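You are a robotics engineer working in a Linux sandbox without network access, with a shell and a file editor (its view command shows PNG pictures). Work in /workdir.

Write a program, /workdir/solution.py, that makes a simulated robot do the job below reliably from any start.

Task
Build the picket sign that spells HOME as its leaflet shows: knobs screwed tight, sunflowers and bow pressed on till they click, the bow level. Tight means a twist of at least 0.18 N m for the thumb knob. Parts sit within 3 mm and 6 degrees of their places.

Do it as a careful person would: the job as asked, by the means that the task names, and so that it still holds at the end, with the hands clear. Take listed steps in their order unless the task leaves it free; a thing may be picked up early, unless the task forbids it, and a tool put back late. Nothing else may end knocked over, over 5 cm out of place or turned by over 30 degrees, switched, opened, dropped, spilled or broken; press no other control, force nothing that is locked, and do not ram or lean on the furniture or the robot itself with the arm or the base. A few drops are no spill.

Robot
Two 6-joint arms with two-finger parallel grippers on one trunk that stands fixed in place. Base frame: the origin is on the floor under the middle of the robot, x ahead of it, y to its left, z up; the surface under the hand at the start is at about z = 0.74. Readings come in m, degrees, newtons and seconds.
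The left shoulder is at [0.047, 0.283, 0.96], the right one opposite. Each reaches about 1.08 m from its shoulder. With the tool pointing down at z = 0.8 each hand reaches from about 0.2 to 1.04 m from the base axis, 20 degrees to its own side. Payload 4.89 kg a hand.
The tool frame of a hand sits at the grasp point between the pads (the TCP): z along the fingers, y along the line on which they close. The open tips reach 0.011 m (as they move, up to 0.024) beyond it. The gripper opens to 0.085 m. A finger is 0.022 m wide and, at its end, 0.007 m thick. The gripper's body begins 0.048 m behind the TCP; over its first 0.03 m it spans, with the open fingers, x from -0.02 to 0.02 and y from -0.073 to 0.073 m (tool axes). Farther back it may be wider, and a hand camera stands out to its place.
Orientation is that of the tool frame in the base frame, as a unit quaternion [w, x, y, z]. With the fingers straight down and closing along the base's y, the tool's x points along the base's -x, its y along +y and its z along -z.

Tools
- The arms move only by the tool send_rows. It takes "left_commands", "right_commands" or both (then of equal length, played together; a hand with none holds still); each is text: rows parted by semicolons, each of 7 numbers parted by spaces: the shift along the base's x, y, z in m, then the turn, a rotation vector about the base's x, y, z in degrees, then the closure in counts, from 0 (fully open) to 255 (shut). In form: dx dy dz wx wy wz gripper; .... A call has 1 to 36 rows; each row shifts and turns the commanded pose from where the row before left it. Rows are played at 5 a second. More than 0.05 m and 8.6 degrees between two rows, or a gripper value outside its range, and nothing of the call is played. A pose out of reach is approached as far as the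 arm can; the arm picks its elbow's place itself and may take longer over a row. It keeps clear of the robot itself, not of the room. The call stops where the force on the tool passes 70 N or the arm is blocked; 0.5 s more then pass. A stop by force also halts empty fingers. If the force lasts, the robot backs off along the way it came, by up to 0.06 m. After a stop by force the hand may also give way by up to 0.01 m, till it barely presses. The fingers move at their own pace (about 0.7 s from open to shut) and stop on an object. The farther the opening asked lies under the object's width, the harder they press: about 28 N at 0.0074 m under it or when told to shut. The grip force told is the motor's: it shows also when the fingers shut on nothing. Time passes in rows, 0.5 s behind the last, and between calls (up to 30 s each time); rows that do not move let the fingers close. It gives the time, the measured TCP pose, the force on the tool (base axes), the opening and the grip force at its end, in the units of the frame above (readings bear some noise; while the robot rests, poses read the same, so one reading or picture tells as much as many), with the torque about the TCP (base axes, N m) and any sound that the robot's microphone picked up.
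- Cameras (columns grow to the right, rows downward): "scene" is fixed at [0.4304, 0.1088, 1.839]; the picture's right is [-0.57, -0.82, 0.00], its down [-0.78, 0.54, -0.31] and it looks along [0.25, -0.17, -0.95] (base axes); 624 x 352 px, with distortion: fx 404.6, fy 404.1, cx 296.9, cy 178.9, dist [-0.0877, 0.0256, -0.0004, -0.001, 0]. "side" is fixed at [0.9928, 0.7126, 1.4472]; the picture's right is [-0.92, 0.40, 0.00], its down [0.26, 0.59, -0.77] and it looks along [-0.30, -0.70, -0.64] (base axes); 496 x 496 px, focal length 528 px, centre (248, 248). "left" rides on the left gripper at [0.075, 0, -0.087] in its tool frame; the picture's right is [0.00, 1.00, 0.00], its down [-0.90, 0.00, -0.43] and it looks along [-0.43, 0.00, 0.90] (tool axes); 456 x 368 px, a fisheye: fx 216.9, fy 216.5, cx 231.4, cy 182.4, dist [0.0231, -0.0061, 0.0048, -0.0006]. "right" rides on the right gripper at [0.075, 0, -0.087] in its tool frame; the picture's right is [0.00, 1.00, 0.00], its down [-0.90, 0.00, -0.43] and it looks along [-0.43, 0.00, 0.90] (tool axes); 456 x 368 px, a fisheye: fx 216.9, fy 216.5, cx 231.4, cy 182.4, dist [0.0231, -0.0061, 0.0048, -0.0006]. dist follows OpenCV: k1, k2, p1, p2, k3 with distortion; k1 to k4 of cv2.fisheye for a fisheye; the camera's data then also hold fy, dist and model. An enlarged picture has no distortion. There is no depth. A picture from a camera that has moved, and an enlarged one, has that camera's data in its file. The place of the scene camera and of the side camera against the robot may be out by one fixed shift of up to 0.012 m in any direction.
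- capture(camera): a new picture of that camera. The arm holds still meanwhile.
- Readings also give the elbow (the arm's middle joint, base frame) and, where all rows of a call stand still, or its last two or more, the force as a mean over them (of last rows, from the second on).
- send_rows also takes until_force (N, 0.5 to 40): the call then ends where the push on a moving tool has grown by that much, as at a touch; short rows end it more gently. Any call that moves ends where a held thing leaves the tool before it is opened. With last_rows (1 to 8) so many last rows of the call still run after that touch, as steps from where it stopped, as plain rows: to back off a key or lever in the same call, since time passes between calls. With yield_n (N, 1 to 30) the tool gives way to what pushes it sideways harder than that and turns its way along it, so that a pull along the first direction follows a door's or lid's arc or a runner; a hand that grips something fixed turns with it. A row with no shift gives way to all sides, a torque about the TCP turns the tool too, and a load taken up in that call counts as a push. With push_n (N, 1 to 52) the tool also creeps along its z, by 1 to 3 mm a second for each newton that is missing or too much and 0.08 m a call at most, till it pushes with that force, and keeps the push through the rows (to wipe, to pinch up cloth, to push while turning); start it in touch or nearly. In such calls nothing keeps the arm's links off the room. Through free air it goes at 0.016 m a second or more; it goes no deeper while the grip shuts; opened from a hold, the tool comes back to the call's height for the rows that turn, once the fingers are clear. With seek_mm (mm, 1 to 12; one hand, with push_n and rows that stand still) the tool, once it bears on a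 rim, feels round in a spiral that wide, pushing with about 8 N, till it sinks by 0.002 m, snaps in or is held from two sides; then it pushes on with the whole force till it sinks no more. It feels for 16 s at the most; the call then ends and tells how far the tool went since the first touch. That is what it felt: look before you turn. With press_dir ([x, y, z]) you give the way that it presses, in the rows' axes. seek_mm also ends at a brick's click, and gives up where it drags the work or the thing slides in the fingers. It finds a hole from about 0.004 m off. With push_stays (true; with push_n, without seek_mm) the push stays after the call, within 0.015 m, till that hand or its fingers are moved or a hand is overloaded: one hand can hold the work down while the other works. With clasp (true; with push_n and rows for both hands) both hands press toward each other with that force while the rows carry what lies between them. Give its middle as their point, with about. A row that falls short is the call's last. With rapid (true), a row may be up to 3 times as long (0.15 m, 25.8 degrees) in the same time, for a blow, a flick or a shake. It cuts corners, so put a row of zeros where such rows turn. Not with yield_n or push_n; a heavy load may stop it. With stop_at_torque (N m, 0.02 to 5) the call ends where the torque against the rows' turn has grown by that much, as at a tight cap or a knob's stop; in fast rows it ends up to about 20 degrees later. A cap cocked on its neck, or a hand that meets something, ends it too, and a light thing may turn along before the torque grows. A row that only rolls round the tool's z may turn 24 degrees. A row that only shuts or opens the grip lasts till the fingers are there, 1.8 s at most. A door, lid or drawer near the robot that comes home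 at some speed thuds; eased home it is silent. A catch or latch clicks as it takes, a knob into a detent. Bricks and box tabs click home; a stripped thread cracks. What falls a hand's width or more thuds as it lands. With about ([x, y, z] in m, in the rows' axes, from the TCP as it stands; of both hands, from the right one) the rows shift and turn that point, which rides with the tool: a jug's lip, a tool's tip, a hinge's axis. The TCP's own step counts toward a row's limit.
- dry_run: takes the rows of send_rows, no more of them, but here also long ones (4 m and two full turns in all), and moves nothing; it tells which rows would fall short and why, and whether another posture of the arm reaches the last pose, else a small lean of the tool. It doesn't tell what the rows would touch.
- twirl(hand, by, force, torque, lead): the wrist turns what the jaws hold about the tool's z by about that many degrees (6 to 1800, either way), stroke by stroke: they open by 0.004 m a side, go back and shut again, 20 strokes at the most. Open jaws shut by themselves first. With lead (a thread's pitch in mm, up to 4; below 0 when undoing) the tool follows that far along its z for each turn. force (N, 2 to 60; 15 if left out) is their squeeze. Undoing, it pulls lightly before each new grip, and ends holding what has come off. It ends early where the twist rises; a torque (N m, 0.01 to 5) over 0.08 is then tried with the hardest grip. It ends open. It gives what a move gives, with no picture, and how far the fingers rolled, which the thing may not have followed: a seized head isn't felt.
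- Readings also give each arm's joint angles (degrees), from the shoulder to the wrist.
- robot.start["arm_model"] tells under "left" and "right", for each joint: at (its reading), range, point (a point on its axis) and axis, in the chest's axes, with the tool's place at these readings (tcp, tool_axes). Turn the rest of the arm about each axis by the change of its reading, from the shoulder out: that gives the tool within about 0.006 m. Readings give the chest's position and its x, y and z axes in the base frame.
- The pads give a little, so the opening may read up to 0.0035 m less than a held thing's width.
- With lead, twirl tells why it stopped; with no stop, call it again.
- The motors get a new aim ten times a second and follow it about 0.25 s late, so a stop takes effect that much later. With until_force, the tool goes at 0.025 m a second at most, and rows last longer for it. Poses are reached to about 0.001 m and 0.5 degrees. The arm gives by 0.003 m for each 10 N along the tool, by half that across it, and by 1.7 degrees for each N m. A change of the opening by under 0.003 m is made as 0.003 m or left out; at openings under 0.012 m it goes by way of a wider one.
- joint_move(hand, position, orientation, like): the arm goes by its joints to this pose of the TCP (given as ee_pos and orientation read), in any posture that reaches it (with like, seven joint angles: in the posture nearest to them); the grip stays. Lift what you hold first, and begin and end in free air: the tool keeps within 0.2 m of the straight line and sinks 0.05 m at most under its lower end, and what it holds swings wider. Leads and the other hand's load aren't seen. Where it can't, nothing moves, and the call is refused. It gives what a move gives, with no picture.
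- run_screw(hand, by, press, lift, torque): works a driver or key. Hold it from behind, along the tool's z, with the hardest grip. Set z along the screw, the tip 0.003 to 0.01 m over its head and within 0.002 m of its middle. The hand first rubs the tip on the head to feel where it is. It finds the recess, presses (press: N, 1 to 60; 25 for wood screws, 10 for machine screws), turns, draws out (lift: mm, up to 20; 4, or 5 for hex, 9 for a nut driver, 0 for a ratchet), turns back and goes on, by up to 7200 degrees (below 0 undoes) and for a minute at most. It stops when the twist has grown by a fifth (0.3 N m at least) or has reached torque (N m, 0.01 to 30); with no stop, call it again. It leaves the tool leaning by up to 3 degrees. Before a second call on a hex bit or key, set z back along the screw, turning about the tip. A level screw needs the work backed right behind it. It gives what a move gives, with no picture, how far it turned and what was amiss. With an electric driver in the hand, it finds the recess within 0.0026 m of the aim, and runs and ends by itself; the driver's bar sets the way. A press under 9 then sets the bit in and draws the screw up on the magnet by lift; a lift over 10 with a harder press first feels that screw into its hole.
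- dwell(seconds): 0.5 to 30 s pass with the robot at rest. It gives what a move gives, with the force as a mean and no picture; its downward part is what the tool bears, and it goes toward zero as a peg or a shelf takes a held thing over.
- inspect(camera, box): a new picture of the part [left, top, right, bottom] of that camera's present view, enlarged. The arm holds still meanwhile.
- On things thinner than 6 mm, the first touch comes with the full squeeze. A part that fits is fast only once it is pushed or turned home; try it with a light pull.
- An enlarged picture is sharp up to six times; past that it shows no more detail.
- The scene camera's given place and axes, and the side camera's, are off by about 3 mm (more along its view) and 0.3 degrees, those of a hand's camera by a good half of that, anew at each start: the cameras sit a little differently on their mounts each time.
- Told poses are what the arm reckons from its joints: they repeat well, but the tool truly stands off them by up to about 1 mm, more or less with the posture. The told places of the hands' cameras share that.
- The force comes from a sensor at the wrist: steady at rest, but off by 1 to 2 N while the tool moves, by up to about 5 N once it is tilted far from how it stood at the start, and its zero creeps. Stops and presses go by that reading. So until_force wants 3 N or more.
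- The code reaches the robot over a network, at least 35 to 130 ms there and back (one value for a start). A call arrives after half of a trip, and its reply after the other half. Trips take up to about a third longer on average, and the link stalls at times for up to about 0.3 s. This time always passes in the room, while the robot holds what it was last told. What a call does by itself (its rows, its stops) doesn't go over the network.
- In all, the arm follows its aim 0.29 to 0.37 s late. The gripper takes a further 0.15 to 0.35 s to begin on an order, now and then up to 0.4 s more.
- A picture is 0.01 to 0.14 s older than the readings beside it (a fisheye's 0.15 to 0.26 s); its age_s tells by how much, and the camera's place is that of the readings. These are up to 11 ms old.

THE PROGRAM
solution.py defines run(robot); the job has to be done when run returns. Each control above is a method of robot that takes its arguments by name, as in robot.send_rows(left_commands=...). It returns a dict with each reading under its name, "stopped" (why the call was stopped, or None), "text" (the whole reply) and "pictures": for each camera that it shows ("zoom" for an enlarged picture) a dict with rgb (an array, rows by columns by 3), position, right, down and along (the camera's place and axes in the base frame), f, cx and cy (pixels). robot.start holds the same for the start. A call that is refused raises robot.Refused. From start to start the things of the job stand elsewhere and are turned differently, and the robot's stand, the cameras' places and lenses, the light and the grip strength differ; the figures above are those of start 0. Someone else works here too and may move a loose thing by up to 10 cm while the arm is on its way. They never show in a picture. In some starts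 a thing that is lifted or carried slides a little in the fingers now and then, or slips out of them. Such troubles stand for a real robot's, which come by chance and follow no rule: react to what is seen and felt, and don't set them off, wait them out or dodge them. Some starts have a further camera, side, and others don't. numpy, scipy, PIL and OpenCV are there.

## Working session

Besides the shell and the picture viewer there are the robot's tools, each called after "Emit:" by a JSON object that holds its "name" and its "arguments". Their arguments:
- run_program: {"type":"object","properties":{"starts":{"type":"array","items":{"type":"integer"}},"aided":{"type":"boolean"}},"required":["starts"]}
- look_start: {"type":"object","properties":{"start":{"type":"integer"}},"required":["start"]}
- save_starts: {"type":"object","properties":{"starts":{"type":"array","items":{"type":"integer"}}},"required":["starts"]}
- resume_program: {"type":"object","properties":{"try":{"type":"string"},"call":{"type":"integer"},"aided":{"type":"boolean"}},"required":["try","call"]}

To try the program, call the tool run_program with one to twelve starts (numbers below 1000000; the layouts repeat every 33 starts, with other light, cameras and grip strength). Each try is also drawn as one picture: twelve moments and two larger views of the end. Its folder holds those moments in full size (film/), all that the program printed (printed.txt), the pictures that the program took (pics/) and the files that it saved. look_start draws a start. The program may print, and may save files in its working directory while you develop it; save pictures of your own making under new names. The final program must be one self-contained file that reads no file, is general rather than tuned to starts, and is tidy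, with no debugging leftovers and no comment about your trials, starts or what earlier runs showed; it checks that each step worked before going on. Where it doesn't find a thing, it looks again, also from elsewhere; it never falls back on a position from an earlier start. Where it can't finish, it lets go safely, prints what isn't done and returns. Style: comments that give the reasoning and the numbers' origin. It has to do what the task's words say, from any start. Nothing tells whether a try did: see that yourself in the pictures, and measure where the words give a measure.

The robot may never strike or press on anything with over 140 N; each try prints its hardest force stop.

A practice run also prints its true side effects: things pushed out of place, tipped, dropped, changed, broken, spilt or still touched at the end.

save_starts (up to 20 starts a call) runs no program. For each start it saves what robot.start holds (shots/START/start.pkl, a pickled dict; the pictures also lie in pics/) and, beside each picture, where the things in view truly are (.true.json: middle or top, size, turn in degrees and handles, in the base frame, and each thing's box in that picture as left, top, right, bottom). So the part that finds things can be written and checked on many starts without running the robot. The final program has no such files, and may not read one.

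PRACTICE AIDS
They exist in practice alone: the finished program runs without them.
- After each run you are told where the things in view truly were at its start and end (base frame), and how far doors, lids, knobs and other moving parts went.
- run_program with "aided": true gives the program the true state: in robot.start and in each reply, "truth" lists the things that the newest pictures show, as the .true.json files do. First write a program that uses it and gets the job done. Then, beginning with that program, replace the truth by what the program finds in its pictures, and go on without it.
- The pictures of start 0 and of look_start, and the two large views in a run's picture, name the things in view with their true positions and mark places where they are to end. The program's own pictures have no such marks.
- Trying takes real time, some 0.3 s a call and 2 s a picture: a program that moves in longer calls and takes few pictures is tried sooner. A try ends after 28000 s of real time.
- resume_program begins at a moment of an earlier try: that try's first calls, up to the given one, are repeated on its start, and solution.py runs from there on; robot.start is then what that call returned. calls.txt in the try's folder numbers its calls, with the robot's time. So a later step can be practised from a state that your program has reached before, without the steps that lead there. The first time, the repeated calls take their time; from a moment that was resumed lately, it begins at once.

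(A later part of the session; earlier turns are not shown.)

```bash
cd /workdir && ls && ls runs | tail -15 && wc -l src/*.py && cat build.py && cat dev/ev.sh dev/lg.sh
```

```text
build.py
dev
m.png
m2.png
mont.py
pics
runs
shots
show_truth.py
solution.py
src
start0
021_start17
022_start35
022_start36
023_start35
023_start36
024_start33
024_start34
024_start35
024_start37
024_start38
024_start39
024_start41
024_start43
024_start46
024_start48
    33 src/05_dev.py
   125 src/10_geom.py
   110 src/20_models.py
   256 src/30_fit.py
   262 src/40_survey.py
   185 src/50_arm.py
   184 src/55_grasp.py
   426 src/60_scene.py
   318 src/70_handling.py
   371 src/80_job.py
  2270 total
import glob,sys,base64,pickle
final='final' in sys.argv
extra=[a for a in sys.argv[1:] if a.endswith('.py')]
t=''.join(open(f).read() for f in sorted(glob.glob('/workdir/src/*.py'))+extra)
for a in sys.argv[1:]:
    if a.endswith('.pkl'):
        b=open(a,'rb').read(); t=t.replace('STATE = None  #DEV','STATE = %r  #DEV'%base64.b64encode(b)); print('resume at call',pickle.loads(b)['n'])
if final: t=''.join(l for l in t.splitlines(True) if not l.rstrip().endswith('#DEV'))
open('/workdir/solution.py','w').write(t); compile(t,'s','exec'); print(len(t.splitlines()),'lines')
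for d in /workdir/runs/$1*; do echo "== $(basename $d)"; awk '/^STEP/{s=$0; next} /[A-Z]{4,}/{if(s){print substr(s,1,40); s=""} print}' $d/log.txt | cut -c1-${2:-170} | uniq -c | sed 's/^ *1 //' | head -${3:-40}; done
grep -vE "shows|flat |stock|refit|refind|letters|checkpoint|wreath \[-" /workdir/runs/$1*/log.txt | cut -c1-${2:-200}
```

```bash
cd /workdir && dev/ev.sh 024 200 22
```

```text
== 024_start33
== 024_start34
STEP 2 white picket (0, -33.0, 0) t 196.
    DROPPED at [ 614.5 -145.3  826.6] tilt 0.4 head 0.20 229.5
STEP 3 green picket (0, -99.0, 0) t 281.
  plan RESTAGE right (270, 15.6, 0, [0.0, 0.0, 0.0]) pitch -20 open 32 cost 6.0 goal [ 584. -277.  757.] tilt 0.0 head 0.00
STEP 9 knob (-62.0, -99.0, 18.0) t 1123.
    MOVED
STEP 13 sunflower (-62.0, -33.0, 18.0) t
    PUSHED: height 8.7 off [ 0.06 -0.45] 
    SEEK: height 0.7 off [0.06 0.75] force [-2.06 -0.58  6.53] True snap
STEP 15 wreath (0, 33.0, 9.0) t 1639.7
    DROPPED at [696.8 149.1 827. ] tilt 0.3 head 0.10 1670.5
== 024_start35
STEP 3 green picket (0, -99.0, 0) t 250.
  plan RESTAGE right (270, 15.6, 0, [0.0, -0.0, 0.0]) pitch 10 open 32 cost 5.6 goal [ 684. -366.  757.] tilt 0.0 head 0.00
STEP 11 sunflower (-62.0, 33.0, 18.0) t 
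    PUSHED: height 0.8 off [-0.77  0.08] snap
STEP 18 bow (18.0, 33.0, 34.7) t 1772.1
  plan RESTAGE left (270, 11.4, 0, [-0.0, -0.0, 0.0]) pitch -30 open 19 cost 6.2 goal [758.6 146.7 751. ] tilt 5.0 head 89.54
== 024_start37
STEP 1 green picket (0, 33.0, 0) t 146.6
    DROPPED at [655.3 255.1 821.5] tilt 0.5 head -0.01 177.4
STEP 2 white picket (0, -33.0, 0) t 229.
    DROPPED at [ 688.1 -133.   829. ] tilt 1.7 head -5.10 261.1
STEP 4 rail (62.0, 0, 9.0) t 358.5
    DROPPED at [849.6  35.5 787.9] tilt 0.1 head -0.08 385.4
STEP 12 sunflower (62.0, -33.0, 18.0) t 
    PUSHED: height 0.8 off [-0.53 -0.5 ] snap
STEP 13 sunflower (-62.0, -33.0, 18.0) t
    PUSHED: height 0.9 off [-0.56  0.21] snap
STEP 18 bow (18.0, 33.0, 34.7) t 1778.8
  plan RESTAGE left (180, 46, 0, [2.0, 0.0, -0.0]) pitch -80 open 62 cost 8.7 goal [709.4 246.5 754.9] tilt 35.0 head 148.75
== 024_start38
STEP 10 sunflower (62.0, 33.0, 18.0) t 1
    MOVED
== 024_start39
STEP 7 knob (-62.0, 99.0, 18.0) t 641.0
  plan RESTAGE left (180, 27.2, 0, [-0.0, 0.0, 0.0]) pitch 30 open 43 cost 4.4 goal [676.9 165.3 749.8] tilt 5.0 head 179.96
    PUSHED: height 5.9 off [ 0.15 -0.85] 
== 024_start41
STEP 3 green picket (0, -99.0, 0) t 248.
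    MOVED
STEP 4 rail (62.0, 0, 9.0) t 315.5
      2     MOVED
STEP 7 knob (-62.0, 99.0, 18.0) t 682.2
  plan RESTAGE left (180, 27.2, 0, [-0.0, -0.0, 0.0]) pitch 30 open 43 cost 3.5 goal [715.8 115.8 749.8] tilt 5.0 head -149.45
STEP 16 M (0, -33.0, 9.0) t 1677.7
  plan RESTAGE right (270, 56, -10, [-0.0, 0.0, 0.0]) pitch -30 open 72 cost 7.4 goal [ 776.3 -271.4  749. ] tilt 0.0 head 0.23
STEP 17 E (0, -99.0, 9.0) t 1782.5
    DROPPED at [ 896.5 -266.8  829.5] tilt 1.2 head 117.45 1818.9
STEP 18 bow (18.0, 33.0, 34.7) t 1873.5
  plan RESTAGE left (180, 46, 0, [-0.0, 0.0, 0.0]) pitch -20 open 62 cost 2.4 goal [804.9 148.4 749. ] tilt 0.0 head 149.97
== 024_start43
== 024_start46
STEP 7 knob (-62.0, 99.0, 18.0) t 605.1
  plan RESTAGE left (180, 27.2, 0, [-0.0, 0.0, 0.0]) pitch 40 open 43 cost 3.8 goal [568.6 156.3 751.3] tilt 15.0 head 90.00
STEP 13 sunflower (-62.0, -33.0, 18.0) t
  plan RESTAGE right (180, 37, 0, [-0.0, 0.0, 0.0]) pitch 50 open 53 cost 4.0 goal [ 562.  -222.5  752.9] tilt 25.0 head -90.65
== 024_start48
STEP 1 green picket (0, 33.0, 0) t 143.9
    PUSHED: height -0.1 off [ 0.53 -0.15] 
STEP 2 white picket (0, -33.0, 0) t 201.
    DROPPED at [ 685.  -315.1  783.1] tilt 0.1 head 0.03 230.7
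```

```bash
cd /workdir && dev/lg.sh 024_start41 180 | sed -n '/STEP 6/,/STEP 10/p'; ls runs/024_start41
```

```text
STEP 6 knob (62.0, 99.0, 18.0) t 474.4
      poses ['0.74@0', '0.51@176', '0.70@5', '0.51@175', '0.50@176', '0.70@4', '0.50@176']
  located knob [720.8 157.3 749.4] tilt 0.0 head 1.53 share 0.69 views 102 
  plan direct left (0, 27.2, 0, [0.0, -0.0, 0.0]) pitch 0 open 43 cost 0.0 goal [849.1  34.6 781. ] tilt 0.0 head 0.17
    gripped 0.0267 hold [ 0.1 -0.1 27.5] tilt 179.8 head 179.80
    in hand 107 shift [-0.15  0.01  0.02] turn [0.   0.02 0.15] share 0.69 w 0.0267
    sign [108] [0.2  0.06 0.31] turn -0.09 share 0.71 849
    in hand 109 shift [-0.13  0.01  0.12] turn [0.   0.29 0.03] share 1.00 w 0.0267
    host 110 [-0.16  0.17  0.  ] share 0.78 50 
    down: height 5.9 off [0.15 0.25] force [-0.9  0.3  0.9] True 
    twirl: sunk 1.7 force [-0.21  0.61  0.22] {'fingers rolled': 1070.0, 'strokes': 7}
    twirl: sunk 3.7 force [ 0.27 -0.04  0.18] {'fingers rolled': 900.0, 'strokes': 6}
    twirl: sunk 3.2 force [-0.41  0.33  0.19] {'stopped': 'the twist at the wrist rose to the torque asked for', 'fingers rolled': 201.0, 'strokes': 4}
    sign [111] [-0.02  1.    0.27] turn 0.47 share 0.64 914
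    check 112 [-0.38  0.76] turn 0.76 shares [0.76 0.52 0.4 ]
STEP 7 knob (-62.0, 99.0, 18.0) t 682.2
      poses ['0.65@0', '0.69@50', '0.51@125', '0.69@50', '0.69@50', '0.50@126', '0.40@176']
  located knob [612.8 178.1 747.3] tilt 49.5 head -6.04 share 0.69 views 114 
  plan RESTAGE left (180, 27.2, 0, [-0.0, -0.0, 0.0]) pitch 30 open 43 cost 3.5 goal [715.8 115.8 749.8] tilt 5.0 head -149.45
    gripped 0.0267 hold [-7.3  0.  29.5] tilt 150.2 head 0.67
    in hand 119 shift [ 0.08 -0.01  0.01] turn [ 0.   -0.    0.21] share 0.69 w 0.0267
    in hand 120 shift [-0.14  0.03  0.14] turn [0.01 0.12 0.03] share 0.94 w 0.0267
      poses ['0.79@0', '0.54@177', '0.73@3', '0.74@3', '0.54@177', '0.74@3', '0.53@178']
  located knob [715.4 115.  749.1] tilt 0.1 head 3.45 share 0.74 views 121 
  plan direct left (60, 27.2, 0, [0.0, -0.0, 0.0]) pitch 0 open 43 cost 0.2 goal [724.6  34.9 781. ] tilt 0.0 head 0.55
    gripped 0.0267 hold [ 0.1 -0.3 27.5] tilt 179.6 head -120.98
    in hand 126 shift [-0.09 -0.    0.02] turn [-0.01  0.01  0.35] share 0.95 w 0.0267
    sign [127] [-0.23  0.8   0.04] turn 0.07 share 0.71 559
    in hand 128 shift [-0.1   0.01  0.14] turn [-0.    0.08  0.07] share 1.00 w 0.0267
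    host 129 [0.01 0.05 0.  ] share 0.78 51 
    down: height 5.6 off [-0.31 -0.  ] force [-0.2  0.3  0.6] True 
    twirl: sunk 2.6 force [-0.55  0.87  0.37] {'fingers rolled': 1130.0, 'strokes': 7}
    twirl: sunk 3.1 force [-0.71  0.38  0.54] {'fingers rolled': 900.0, 'strokes': 6}
    twirl: sunk 3.4 force [-0.95  0.72  0.32] {'stopped': 'the twist at the wrist rose to the torque asked for', 'fingers rolled': 128.0, 'strokes': 3}
    sign [130] [-0.69  0.56  0.31] turn 0.07 share 0.63 721
    check 131 [-0.17  0.42] turn -1.96 shares [0.73 0.47 0.22]
STEP 8 knob (62.0, -99.0, 18.0) t 918.3
      poses ['0.88@0', '0.83@1', '0.63@179', '0.83@2', '0.83@1', '0.64@179', '0.64@179']
  located knob [ 698.  -306.6  748.8] tilt 0.0 head -2.92 share 0.83 views 133 
  plan direct right (0, 27.2, 0, [0.0, 0.0, 0.0]) pitch 0 open 43 cost 0.0 goal [ 849.8 -160.4  781. ] tilt 0.0 head 0.69
    gripped 0.0267 hold [-0.4  0.5 27.7] tilt 179.7 head -179.52
    in hand 138 shift [ 0.18 -0.26 -0.04] turn [ 0.   -0.02  0.11] share 0.65 w 0.0267
    sign [139] [-0.54 -0.32  0.19] turn -0.25 share 0.69 786
    in hand 140 shift [ 0.12 -0.02 -0.2 ] turn [-0.01 -0.22  0.02] share 1.00 w 0.0267
    host 141 [0.25 0.29 0.  ] share 0.77 52 
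    down: height 5.7 off [ 0.2  -0.11] force [0.3 0.2 0.7] True 
    twirl: sunk 2.2 force [-0.02  0.24 -0.67] {'fingers rolled': 1040.0, 'strokes': 7}
    twirl: sunk 5.1 force [ 0.15  0.35 -0.58] {'fingers rolled': 900.0, 'strokes': 6}
    twirl: sunk 5.5 force [-0.11  0.38 -0.95] {'stopped': 'the twist at the wrist rose to the torque asked for', 'fingers rolled': 227.0, 'strokes': 4}
    sign [142] [-0.06  0.14  0.27] turn -0.17 share 0.66 829
    check 143 [0.11 0.28] turn -1.39 shares [0.83 0.61 0.38]
STEP 9 knob (-62.0, -99.0, 18.0) t 1133.3
      poses ['0.85@0', '0.60@179', '0.80@1', '0.60@179', '0.81@1', '0.61@179', '0.60@179']
  located knob [ 616.8 -308.8  749.6] tilt 0.0 head -0.09 share 0.80 views 145 
  plan direct right (0, 27.2, 0, [0.0, 0.0, 0.0]) pitch 0 open 43 cost 0.0 goal [ 724.5 -161.6  781. ] tilt 0.0 head 0.27
    gripped 0.0267 hold [-0.   0.2 27.6] tilt 179.7 head 179.99
    in hand 150 shift [-0.51 -0.33 -0.01] turn [ 0.01  0.   -0.1 ] share 0.64 w 0.0267
    sign [151] [-0.15  0.14  0.02] turn 0.01 share 0.81 324
    in hand 152 shift [-0.2   0.03 -0.66] turn [0.01 0.28 0.05] share 0.99 w 0.0267
    host 153 [0.22 0.07 0.  ] share 0.81 52 
    down: height 6.9 off [0.62 0.08] force [-0.8  0.3 -1.2] True 
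    twirl: sunk 1.4 force [-0.21  0.42 -0.66] {'fingers rolled': 1040.0, 'strokes': 7}
    twirl: sunk 4.2 force [ 0.27  0.35 -0.43] {'fingers rolled': 900.0, 'strokes': 6}
    twirl: sunk 5.7 force [-0.06  0.56 -0.29] {'stopped': 'the twist at the wrist rose to the torque asked for', 'fingers rolled': 381.0, 'strokes': 5}
    sign [154] [-0.51  0.88 -0.04] turn -0.37 share 0.65 491
    check 155 [ 0.05 -0.1 ] turn 0.45 shares [0.81 0.53 0.42]
STEP 10 sunflower (62.0, 33.0, 18.0) t 1354.4
calls.txt
film
film.png
full.txt
log.txt
pics
printed.txt
solution.py
state_00.pkl
state_01.pkl
state_02.pkl
state_03.pkl
state_04.pkl
state_05.pkl
state_06.pkl
state_07.pkl
state_08.pkl
state_09.pkl
state_10.pkl
state_11.pkl
state_12.pkl
state_13.pkl
state_14.pkl
state_15.pkl
state_16.pkl
state_17.pkl
state_18.pkl
v000.pkl
v001.pkl
v002.pkl
v003.pkl
v004.pkl
v005.pkl
v006.pkl
v007.pkl
v008.pkl
v009.pkl
v010.pkl
v011.pkl
v012.pkl
v013.pkl
v014.pkl
v015.pkl
v016.pkl
v017.pkl
v018.pkl
v019.pkl
v020.pkl
v021.pkl
v022.pkl
v023.pkl
v024.pkl
v025.pkl
v026.pkl
v027.pkl
v028.pkl
v029.pkl
v030.pkl
v031.pkl
v032.pkl
v033.pkl
v034.pkl
v035.pkl
v036.pkl
v037.pkl
v038.pkl
v039.pkl
v040.pkl
v041.pkl
v042.pkl
v043.pkl
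v044.pkl
v045.pkl
v046.pkl
v047.pkl
v048.pkl
v049.pkl
v050.pkl
v051.pkl
v052.pkl
v053.pkl
v054.pkl
v055.pkl
v056.pkl
v057.pkl
v058.pkl
v059.pkl
v060.pkl
v061.pkl
v062.pkl
v063.pkl
v064.pkl
v065.pkl
v066.pkl
v067.pkl
v068.pkl
v069.pkl
v070.pkl
v071.pkl
v072.pkl
v073.pkl
v074.pkl
v075.pkl
v076.pkl
v077.pkl
v078.pkl
v079.pkl
v080.pkl
v081.pkl
v082.pkl
v083.pkl
v084.pkl
v085.pkl
v086.pkl
v087.pkl
v088.pkl
v089.pkl
v090.pkl
v091.pkl
v092.pkl
v093.pkl
v094.pkl
v095.pkl
v096.pkl
v097.pkl
v098.pkl
v099.pkl
v100.pkl
v101.pkl
v102.pkl
v103.pkl
v104.pkl
v105.pkl
v106.pkl
v107.pkl
v108.pkl
v109.pkl
v110.pkl
v111.pkl
v112.pkl
v113.pkl
v114.pkl
v115.pkl
v116.pkl
v117.pkl
v118.pkl
v119.pkl
v120.pkl
v121.pkl
v122.pkl
v123.pkl
v124.pkl
v125.pkl
v126.pkl
v127.pkl
v128.pkl
v129.pkl
v130.pkl
v131.pkl
v132.pkl
v133.pkl
v134.pkl
v135.pkl
v136.pkl
v137.pkl
v138.pkl
v139.pkl
v140.pkl
v141.pkl
v142.pkl
v143.pkl
v144.pkl
v145.pkl
v146.pkl
v147.pkl
v148.pkl
v149.pkl
v150.pkl
v151.pkl
v152.pkl
v153.pkl
v154.pkl
v155.pkl
v156.pkl
v157.pkl
v158.pkl
v159.pkl
v160.pkl
v161.pkl
v162.pkl
v163.pkl
v164.pkl
v165.pkl
v166.pkl
v167.pkl
v168.pkl
v169.pkl
v170.pkl
v171.pkl
v172.pkl
v173.pkl
v174.pkl
v175.pkl
v176.pkl
v177.pkl
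v178.pkl
v179.pkl
v180.pkl
v181.pkl
v182.pkl
v183.pkl
v184.pkl
v185.pkl
v186.pkl
v187.pkl
v188.pkl
v189.pkl
v190.pkl
v191.pkl
v192.pkl
v193.pkl
v194.pkl
v195.pkl
v196.pkl
v197.pkl
v198.pkl
v199.pkl
v200.pkl
v201.pkl
v202.pkl
v203.pkl
v204.pkl
v205.pkl
v206.pkl
v207.pkl
v208.pkl
v209.pkl
v210.pkl
v211.pkl
v212.pkl
v213.pkl
v214.pkl
v215.pkl
v216.pkl
v217.pkl
v218.pkl
v219.pkl
v220.pkl
v221.pkl
v222.pkl
v223.pkl
v224.pkl
v225.pkl
v226.pkl
v227.pkl
v228.pkl
v229.pkl
v230.pkl
v231.pkl
v232.pkl
v233.pkl
v234.pkl
v235.pkl
v236.pkl
v237.pkl
v238.pkl
v239.pkl
v240.pkl
v241.pkl
v242.pkl
v243.pkl
v244.pkl
v245.pkl
v246.pkl
v247.pkl
v248.pkl
v249.pkl
v250.pkl
v251.pkl
v252.pkl
v253.pkl
v254.pkl
v255.pkl
v256.pkl
v257.pkl
v258.pkl
v259.pkl
v260.pkl
v261.pkl
v262.pkl
v263.pkl
v264.pkl
v265.pkl
v266.pkl
v267.pkl
v268.pkl
v269.pkl
v270.pkl
v271.pkl
v272.pkl
v273.pkl
v274.pkl
v275.pkl
v276.pkl
v277.pkl
v278.pkl
v279.pkl
v280.pkl
v281.pkl
v282.pkl
v283.pkl
v284.pkl
v285.pkl
v286.pkl
v287.pkl
v288.pkl
v289.pkl
v290.pkl
v291.pkl
```

```bash
cd /workdir && cat src/05_dev.py src/10_geom.py src/20_models.py
```

```text
import pickle, os, time, base64  #DEV
LOGS = {}  #DEV
SHOTS = []  #DEV
def note(*a, level=1):  #DEV
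    import numpy as np  #DEV
    np.set_printoptions(precision=2, suppress=True, linewidth=250)  #DEV
    if not LOGS: LOGS.update({1: open('log.txt', 'w'), 2: open('full.txt', 'w')})  #DEV
    for k in range(level, 3): LOGS[k].write(' '.join(str(x) for x in a) + '\n'); LOGS[k].flush()  #DEV
def keep(arm, shot, view):  #DEV
    view.number = len(SHOTS); SHOTS.append(0)  #DEV
    pickle.dump(dict(shot={k: v for k, v in shot.items() if k != 'rgb'}, jpg=cv2.imencode('.png', shot['rgb'])[1].tobytes(), mount=arm.mount, opening=arm.opening, tool=arm.pose, tint=arm.tint, side=arm.side, time=arm.reply['time_s']), open('v%03d.pkl' % view.number, 'wb'))  #DEV
    note('    view', view.number, level=2)  #DEV
def show(T): return '%s tilt %.1f head %.2f' % ((T[:3, 3] * 1000).round(1), tilt(T), heading(T))  #DEV
def extras(reply): return {k: v for k, v in reply.items() if not k.startswith(('left', 'right', 'chest', 'text', 'pictures', 'arm_model', 'time_s', 'truth')) and v is not None}  #DEV
class Counted:  #DEV
    def __init__(self, robot): self.r, self.start, self.Refused, self.n = robot, robot.start, robot.Refused, 0  #DEV
    def __getattr__(self, name):  #DEV
        def call(**k): self.n += 1; return getattr(self.r, name)(**k)  #DEV
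        return call  #DEV
def checkpoint(job, name):  #DEV
    part = lambda p: dict(p.__dict__)  #DEV
    d = dict(n=job.robot.n, beds=job.beds, arms=[{k: (v if k != 'lens' else dict(v, rgb=v['rgb'].shape)) for k, v in a.__dict__.items() if k not in ('robot', 'reply')} for a in job.arms], room=dict(table=job.room.table, board=job.room.board, leaflet=[(s.corners, p) for s, p in job.room.leaflet]), back=part(job.back), loose=[part(p) for p in job.loose], mounted=[part(p) for p in job.mounted])  #DEV
    pickle.dump(d, open('state_%s.pkl' % name, 'wb')); note('checkpoint', name, 'call', d['n'])  #DEV
def restore(robot, blob, cls):  #DEV
    d = pickle.loads(base64.b64decode(blob)); job = cls.__new__(cls); job.robot = robot; robot.n = d['n']; job.beds = d.get('beds', [])  #DEV
    def make(cls, fields): o = cls.__new__(cls); o.__dict__.update(fields); return o  #DEV
    def part(fields): p = Part(fields['kind'], fields['pose']); p.__dict__.update(fields); return p  #DEV
    job.arms = [make(Arm, dict(a, robot=robot, load=None, heard='', lens=dict(a['lens'], rgb=np.zeros(a['lens']['rgb'], np.uint8)))) for a in d['arms']]  #DEV
    for a in job.arms: a.read(robot.start)  #DEV
    job.room = make(Room, dict(d['room'], leaflet=[(Solid(c), p) for c, p in d['room']['leaflet']]))  #DEV
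    job.back, job.loose, job.mounted = part(d['back']), [part(p) for p in d['loose']], [part(p) for p in d['mounted']]  #DEV
    return job  #DEV
STATE = None  #DEV
import collections
import functools
import itertools

import cv2
import numpy as np
from scipy.ndimage import gaussian_filter
from scipy.spatial import ConvexHull
from scipy.spatial.transform import Rotation

MM = 0.001
UP = np.array([0.0, 0.0, 1.0])
SIX_WAYS = np.vstack([np.eye(3), -np.eye(3)])


# ---------------------------------------------------------------- geometry

def unit(v):
    return np.asarray(v, float) / np.linalg.norm(v)


def rot(vector):
    """Rotation matrix of a rotation vector in degrees."""
    return Rotation.from_rotvec(np.asarray(vector, float), degrees=True).as_matrix()


def rotvec(matrix):
    return Rotation.from_matrix(matrix).as_rotvec(degrees=True)


def rot_z(degrees):
    return rot([0, 0, degrees])


def swing(a, b):
    """Rotation vector (degrees) of the shortest turn from direction a to direction b."""
    axis = np.cross(a, b)
    sine = np.linalg.norm(axis)
    if sine < 1e-9:
        return np.zeros(3) if np.dot(a, b) > 0 else 180 * unit(np.cross(a, [0.6, 0.8, 0.1]))
    return axis / sine * np.degrees(np.arctan2(sine, np.dot(a, b)))


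def angle(a, b):
    return float(np.linalg.norm(swing(a, b)))


def wrap(degrees, period=360):
    return (degrees + period / 2) % period - period / 2


def frame(place=(0, 0, 0), axes=None):
    """A pose as a 4 x 4 matrix."""
    pose = np.eye(4)
    pose[:3, 3] = place
    if axes is not None:
        pose[:3, :3] = axes
    return pose


def inverse(pose):
    return frame(-pose[:3, :3].T @ pose[:3, 3], pose[:3, :3].T)


def carry(pose, points):
    """Points of a pose's own frame, in the frame that the pose is given in."""
    return np.asarray(points, float) @ pose[:3, :3].T + pose[:3, 3]


def shifted(pose, shift):
    return frame(pose[:3, 3] + shift, pose[:3, :3])


def heading(pose):
    return float(np.degrees(np.arctan2(pose[1, 0], pose[0, 0])))


def tilt(pose):
    return angle(pose[:3, 2], UP)


class Solid:
    """A convex body, given by its corners."""

    def __init__(self, corners):
        self.corners = np.asarray(corners, float)
        self.planes = np.unique(ConvexHull(self.corners).equations.round(7), axis=0)
        self.middle = self.corners.mean(0)
        self.radius = np.linalg.norm(self.corners - self.middle, axis=1).max()

    def crossed(self, eye, points, reach, margin):
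        """Which sight lines eye + t (point - eye), 0 < t < reach, pass through the grown body."""
        slope = (points - eye) @ self.planes[:, :3].T
        start = self.planes[:, :3] @ eye + self.planes[:, 3] - margin
        cut = -start / np.where(np.abs(slope) < 1e-12, 1e-12, slope)
        enter = np.where(slope <= -1e-12, cut, 0).max(1)
        leave = np.where(slope > -1e-12, cut, reach).min(1)
        return np.maximum(enter, 0) < np.minimum(leave, reach)

    def gap(self, points):
        """Distance of points from the body (a lower bound near corners; below 0 inside)."""
        return (points @ self.planes[:, :3].T + self.planes[:, 3]).max(1)


def ring(radius, z, x=0.0, y=0.0, count=28):
    """A level circle; like the three helpers below it takes millimetres and gives metres."""
    turn = np.arange(count) * 2 * np.pi / count
    return np.c_[x + radius * np.cos(turn), y + radius * np.sin(turn), np.full(count, z)] * MM


def outline(corners, z):
    return np.c_[np.asarray(corners, float), np.full(len(corners), z)] * MM


def prism(corners, bottom, top):
    return Solid(np.vstack([outline(corners, bottom), outline(corners, top)]))


def turned(profile, x=0.0, y=0.0, count=28):
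    """A body of revolution from (radius, z) pairs."""
    return Solid(np.vstack([ring(radius, z, x, y, count) for radius, z in profile]))


def oblong(x0, x1, y0, y1):
    return [(x0, y0), (x1, y0), (x1, y1), (x0, y1)]


# ---------------------------------------------------------------- the kit
# Sizes are in mm, measured in close-up pictures of the parts. Each part's frame has its origin in
# the middle of its underside, z out of the sign's face and x toward the sign's top (the ring).

BRIGHT, DARK = np.ones(3) / 3 ** 0.5, -np.ones(3) / 3 ** 0.5


class Layer:
    """Shapes of one colour: solids (their joint silhouette counts) or flat outlines.

    shade is the colour step from outside to inside, or None where it has to be learnt from the
    picture. reach gives the search widths (mm) at which the layer is of use: small details need a
    narrow search, and rough outlines would spoil one.
    """

    def __init__(self, shapes, shade=None, reach=(0, 99), weight=1.0, hidden_by=()):
        self.shapes, self.shade, self.reach = shapes, shade, np.array(reach) * MM
        self.weight, self.hidden_by = weight, hidden_by


class Model:
    """A part: its body, the layers by which it is seen, and the turn after which it repeats."""

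    def __init__(self, solids, layers, period=360):
        self.solids, self.layers, self.period = solids, layers, period
        self.corners = np.vstack([solid.corners for solid in solids])
        self.middle = (self.corners.min(0) + self.corners.max(0)) / 2
        self.radius = np.linalg.norm(self.corners - self.middle, axis=1).max()

    def at(self, pose):
        return [(solid, pose) for solid in self.solids]


ROUND = 0  # the period of a part that looks the same at every turn

# The back's origin lies on its face. The outer columns are threaded studs, the inner ones pegs.
ROWS = (-62.0, 62.0)
COLUMNS = (99.0, 33.0, -33.0, -99.0)
PEG_TOP = 26.0
PEGS = [turned([(2.95, 0), (2.95, PEG_TOP - 1.4), (1.9, PEG_TOP)], x, y, 16)
        for x in ROWS for y in COLUMNS]
PEG_ENDS = [ring(1.95, PEG_TOP, x, y, 16) for x in ROWS for y in COLUMNS]
PANEL = prism(oblong(-84.7, 84.7, -144.5, 144.5), -14, 0)
BACK = Model([PANEL] + PEGS, [Layer([PANEL], weight=0.5, hidden_by=PEGS), Layer(PEGS, reach=(0, 3)),
                              Layer(PEG_ENDS, reach=(0, 0.7))])
HANGER = ring(11.5, -7, 98)

PLANK = 9.0  # thickness of pickets and rails
BOSS_TOP = 16.0
PICKET_OUTLINE = [(-94.8, -25.9), (91.9, -25.9), (117.9, 0), (91.9, 25.9), (-94.8, 25.9)]
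SLAT = prism(PICKET_OUTLINE, 0, PLANK)
BOSS = prism(oblong(-7.8, 7.8, -7.8, 7.8), PLANK, BOSS_TOP - 0.6)
PICKET = Model([SLAT, BOSS], [Layer([SLAT], weight=0.5), Layer([BOSS], reach=(0, 2)),
                              Layer([ring(3.4, PLANK, x) for x in ROWS], DARK, (0, 3), 3)])

RAIL_OUTLINE = oblong(-12.9, 12.9, -134.9, 134.9)
BAR = prism(RAIL_OUTLINE, 0, PLANK)
RAIL = Model([BAR], [Layer([BAR], weight=0.5),
                     Layer([ring(3.4, PLANK, 0, y) for y in COLUMNS], DARK, (0, 3), 3)], 180)

KNOB_SOLIDS = [turned([(9, 3), (13.6, 5.1), (13.6, 15.9), (9.7, 17.9)]), turned([(9, 0), (9, 3)])]
KNOB = Model(KNOB_SOLIDS, [Layer(KNOB_SOLIDS)], ROUND)

# The petals' jagged rim only gives the sunflower's rough place; its dark heart gives the exact one.
PETALS = turned([(15.5, 13), (16.5, 17.6)])
HEART = turned([(8.45, 17), (5.9, 19.9), (2, 21)])
STALK = turned([(9.2, 0), (9.2, 12)])
SUNFLOWER = Model([turned([(9.2, 11), (18.5, 15), (17, 19)]), HEART, STALK], [
    Layer([PETALS], reach=(2, 99), weight=0.3),
    Layer([HEART], reach=(0, 4), hidden_by=[turned([(17, 12), (17, 15)])]),
    Layer([STALK], reach=(0, 2), hidden_by=[turned([(19, 11), (19, 19)])])], ROUND)

PLATE_OUTLINE = oblong(-27.85, 27.85, -24.85, 24.85)
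PLATE = prism(PLATE_OUTLINE, 0, 14)
LETTERS = {
    'H': [(21, 17), (21, 10), (3.5, 10), (3.5, -10), (21, -10), (21, -17), (-21, -17), (-21, -10),
          (-3.5, -10), (-3.5, 10), (-21, 10), (-21, 17)],
    'M': [(21, 17), (21, 10), (2.5, 0), (21, -10), (21, -17), (-21, -17), (-21, -10), (7, -10),
          (-11, 0), (7, 10), (-21, 10), (-21, 17)],
    'E': [(21, 17), (21, -14), (14, -14), (14, 10), (3.5, 10), (3.5, -9.5), (-3.5, -9.5),
          (-3.5, 10), (-14, 10), (-14, -14), (-21, -14), (-21, 17)],
}
POST_X, POST_SHOULDER, POST_TOP = 18.0, 25.7, 32.0
GARLAND = turned([(23, 14), (23, 20), (19, 24)], -1)
POST = [turned([(5.95, POST_SHOULDER - 0.8), (5.95, POST_SHOULDER)], POST_X),
        turned([(2.85, POST_SHOULDER), (2.85, 30.5), (2.1, POST_TOP)], POST_X, count=16)]
WREATH = Model([PLATE, GARLAND] + POST,
               [Layer([PLATE], hidden_by=[GARLAND] + POST), Layer(POST, reach=(0, 2), weight=2)])
BARE_PLAQUE = Model([PLATE], [Layer([PLATE])], 180)


def letter_plaque(letter):
    face = Layer([outline(LETTERS[letter], 16.2)], BRIGHT, (0, 2))
    return Model([PLATE, prism(oblong(-21, 21, -17, 17), 14, 16)], [Layer([PLATE]), face],
                 180 if letter == 'H' else 360)


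LOBE = [(2.8, 5), (7.4, 16.7), (7.3, 19.7), (5.9, 21.8), (3.6, 22.9)]
BOW_SOLIDS = [turned([(5.7, 0), (5.7, 11.7)])] + [
    prism([(flip * x, side * y) for x, y in LOBE for flip in (1, -1)], 0, 10.4) for side in (1, -1)]
BOW = Model(BOW_SOLIDS, [Layer(BOW_SOLIDS)], 180)

# The mouth of the hole under a knob, a sunflower or the bow, in a frame turned upside down.
BORE = Model([STALK], [Layer([ring(3.2, 0)], DARK)])

MODELS = {'back': BACK, 'white picket': PICKET, 'green picket': PICKET, 'rail': RAIL, 'knob': KNOB,
          'sunflower': SUNFLOWER, 'plaque': BARE_PLAQUE, 'wreath': WREATH, 'bow': BOW,
          **{letter: letter_plaque(letter) for letter in LETTERS}}
```

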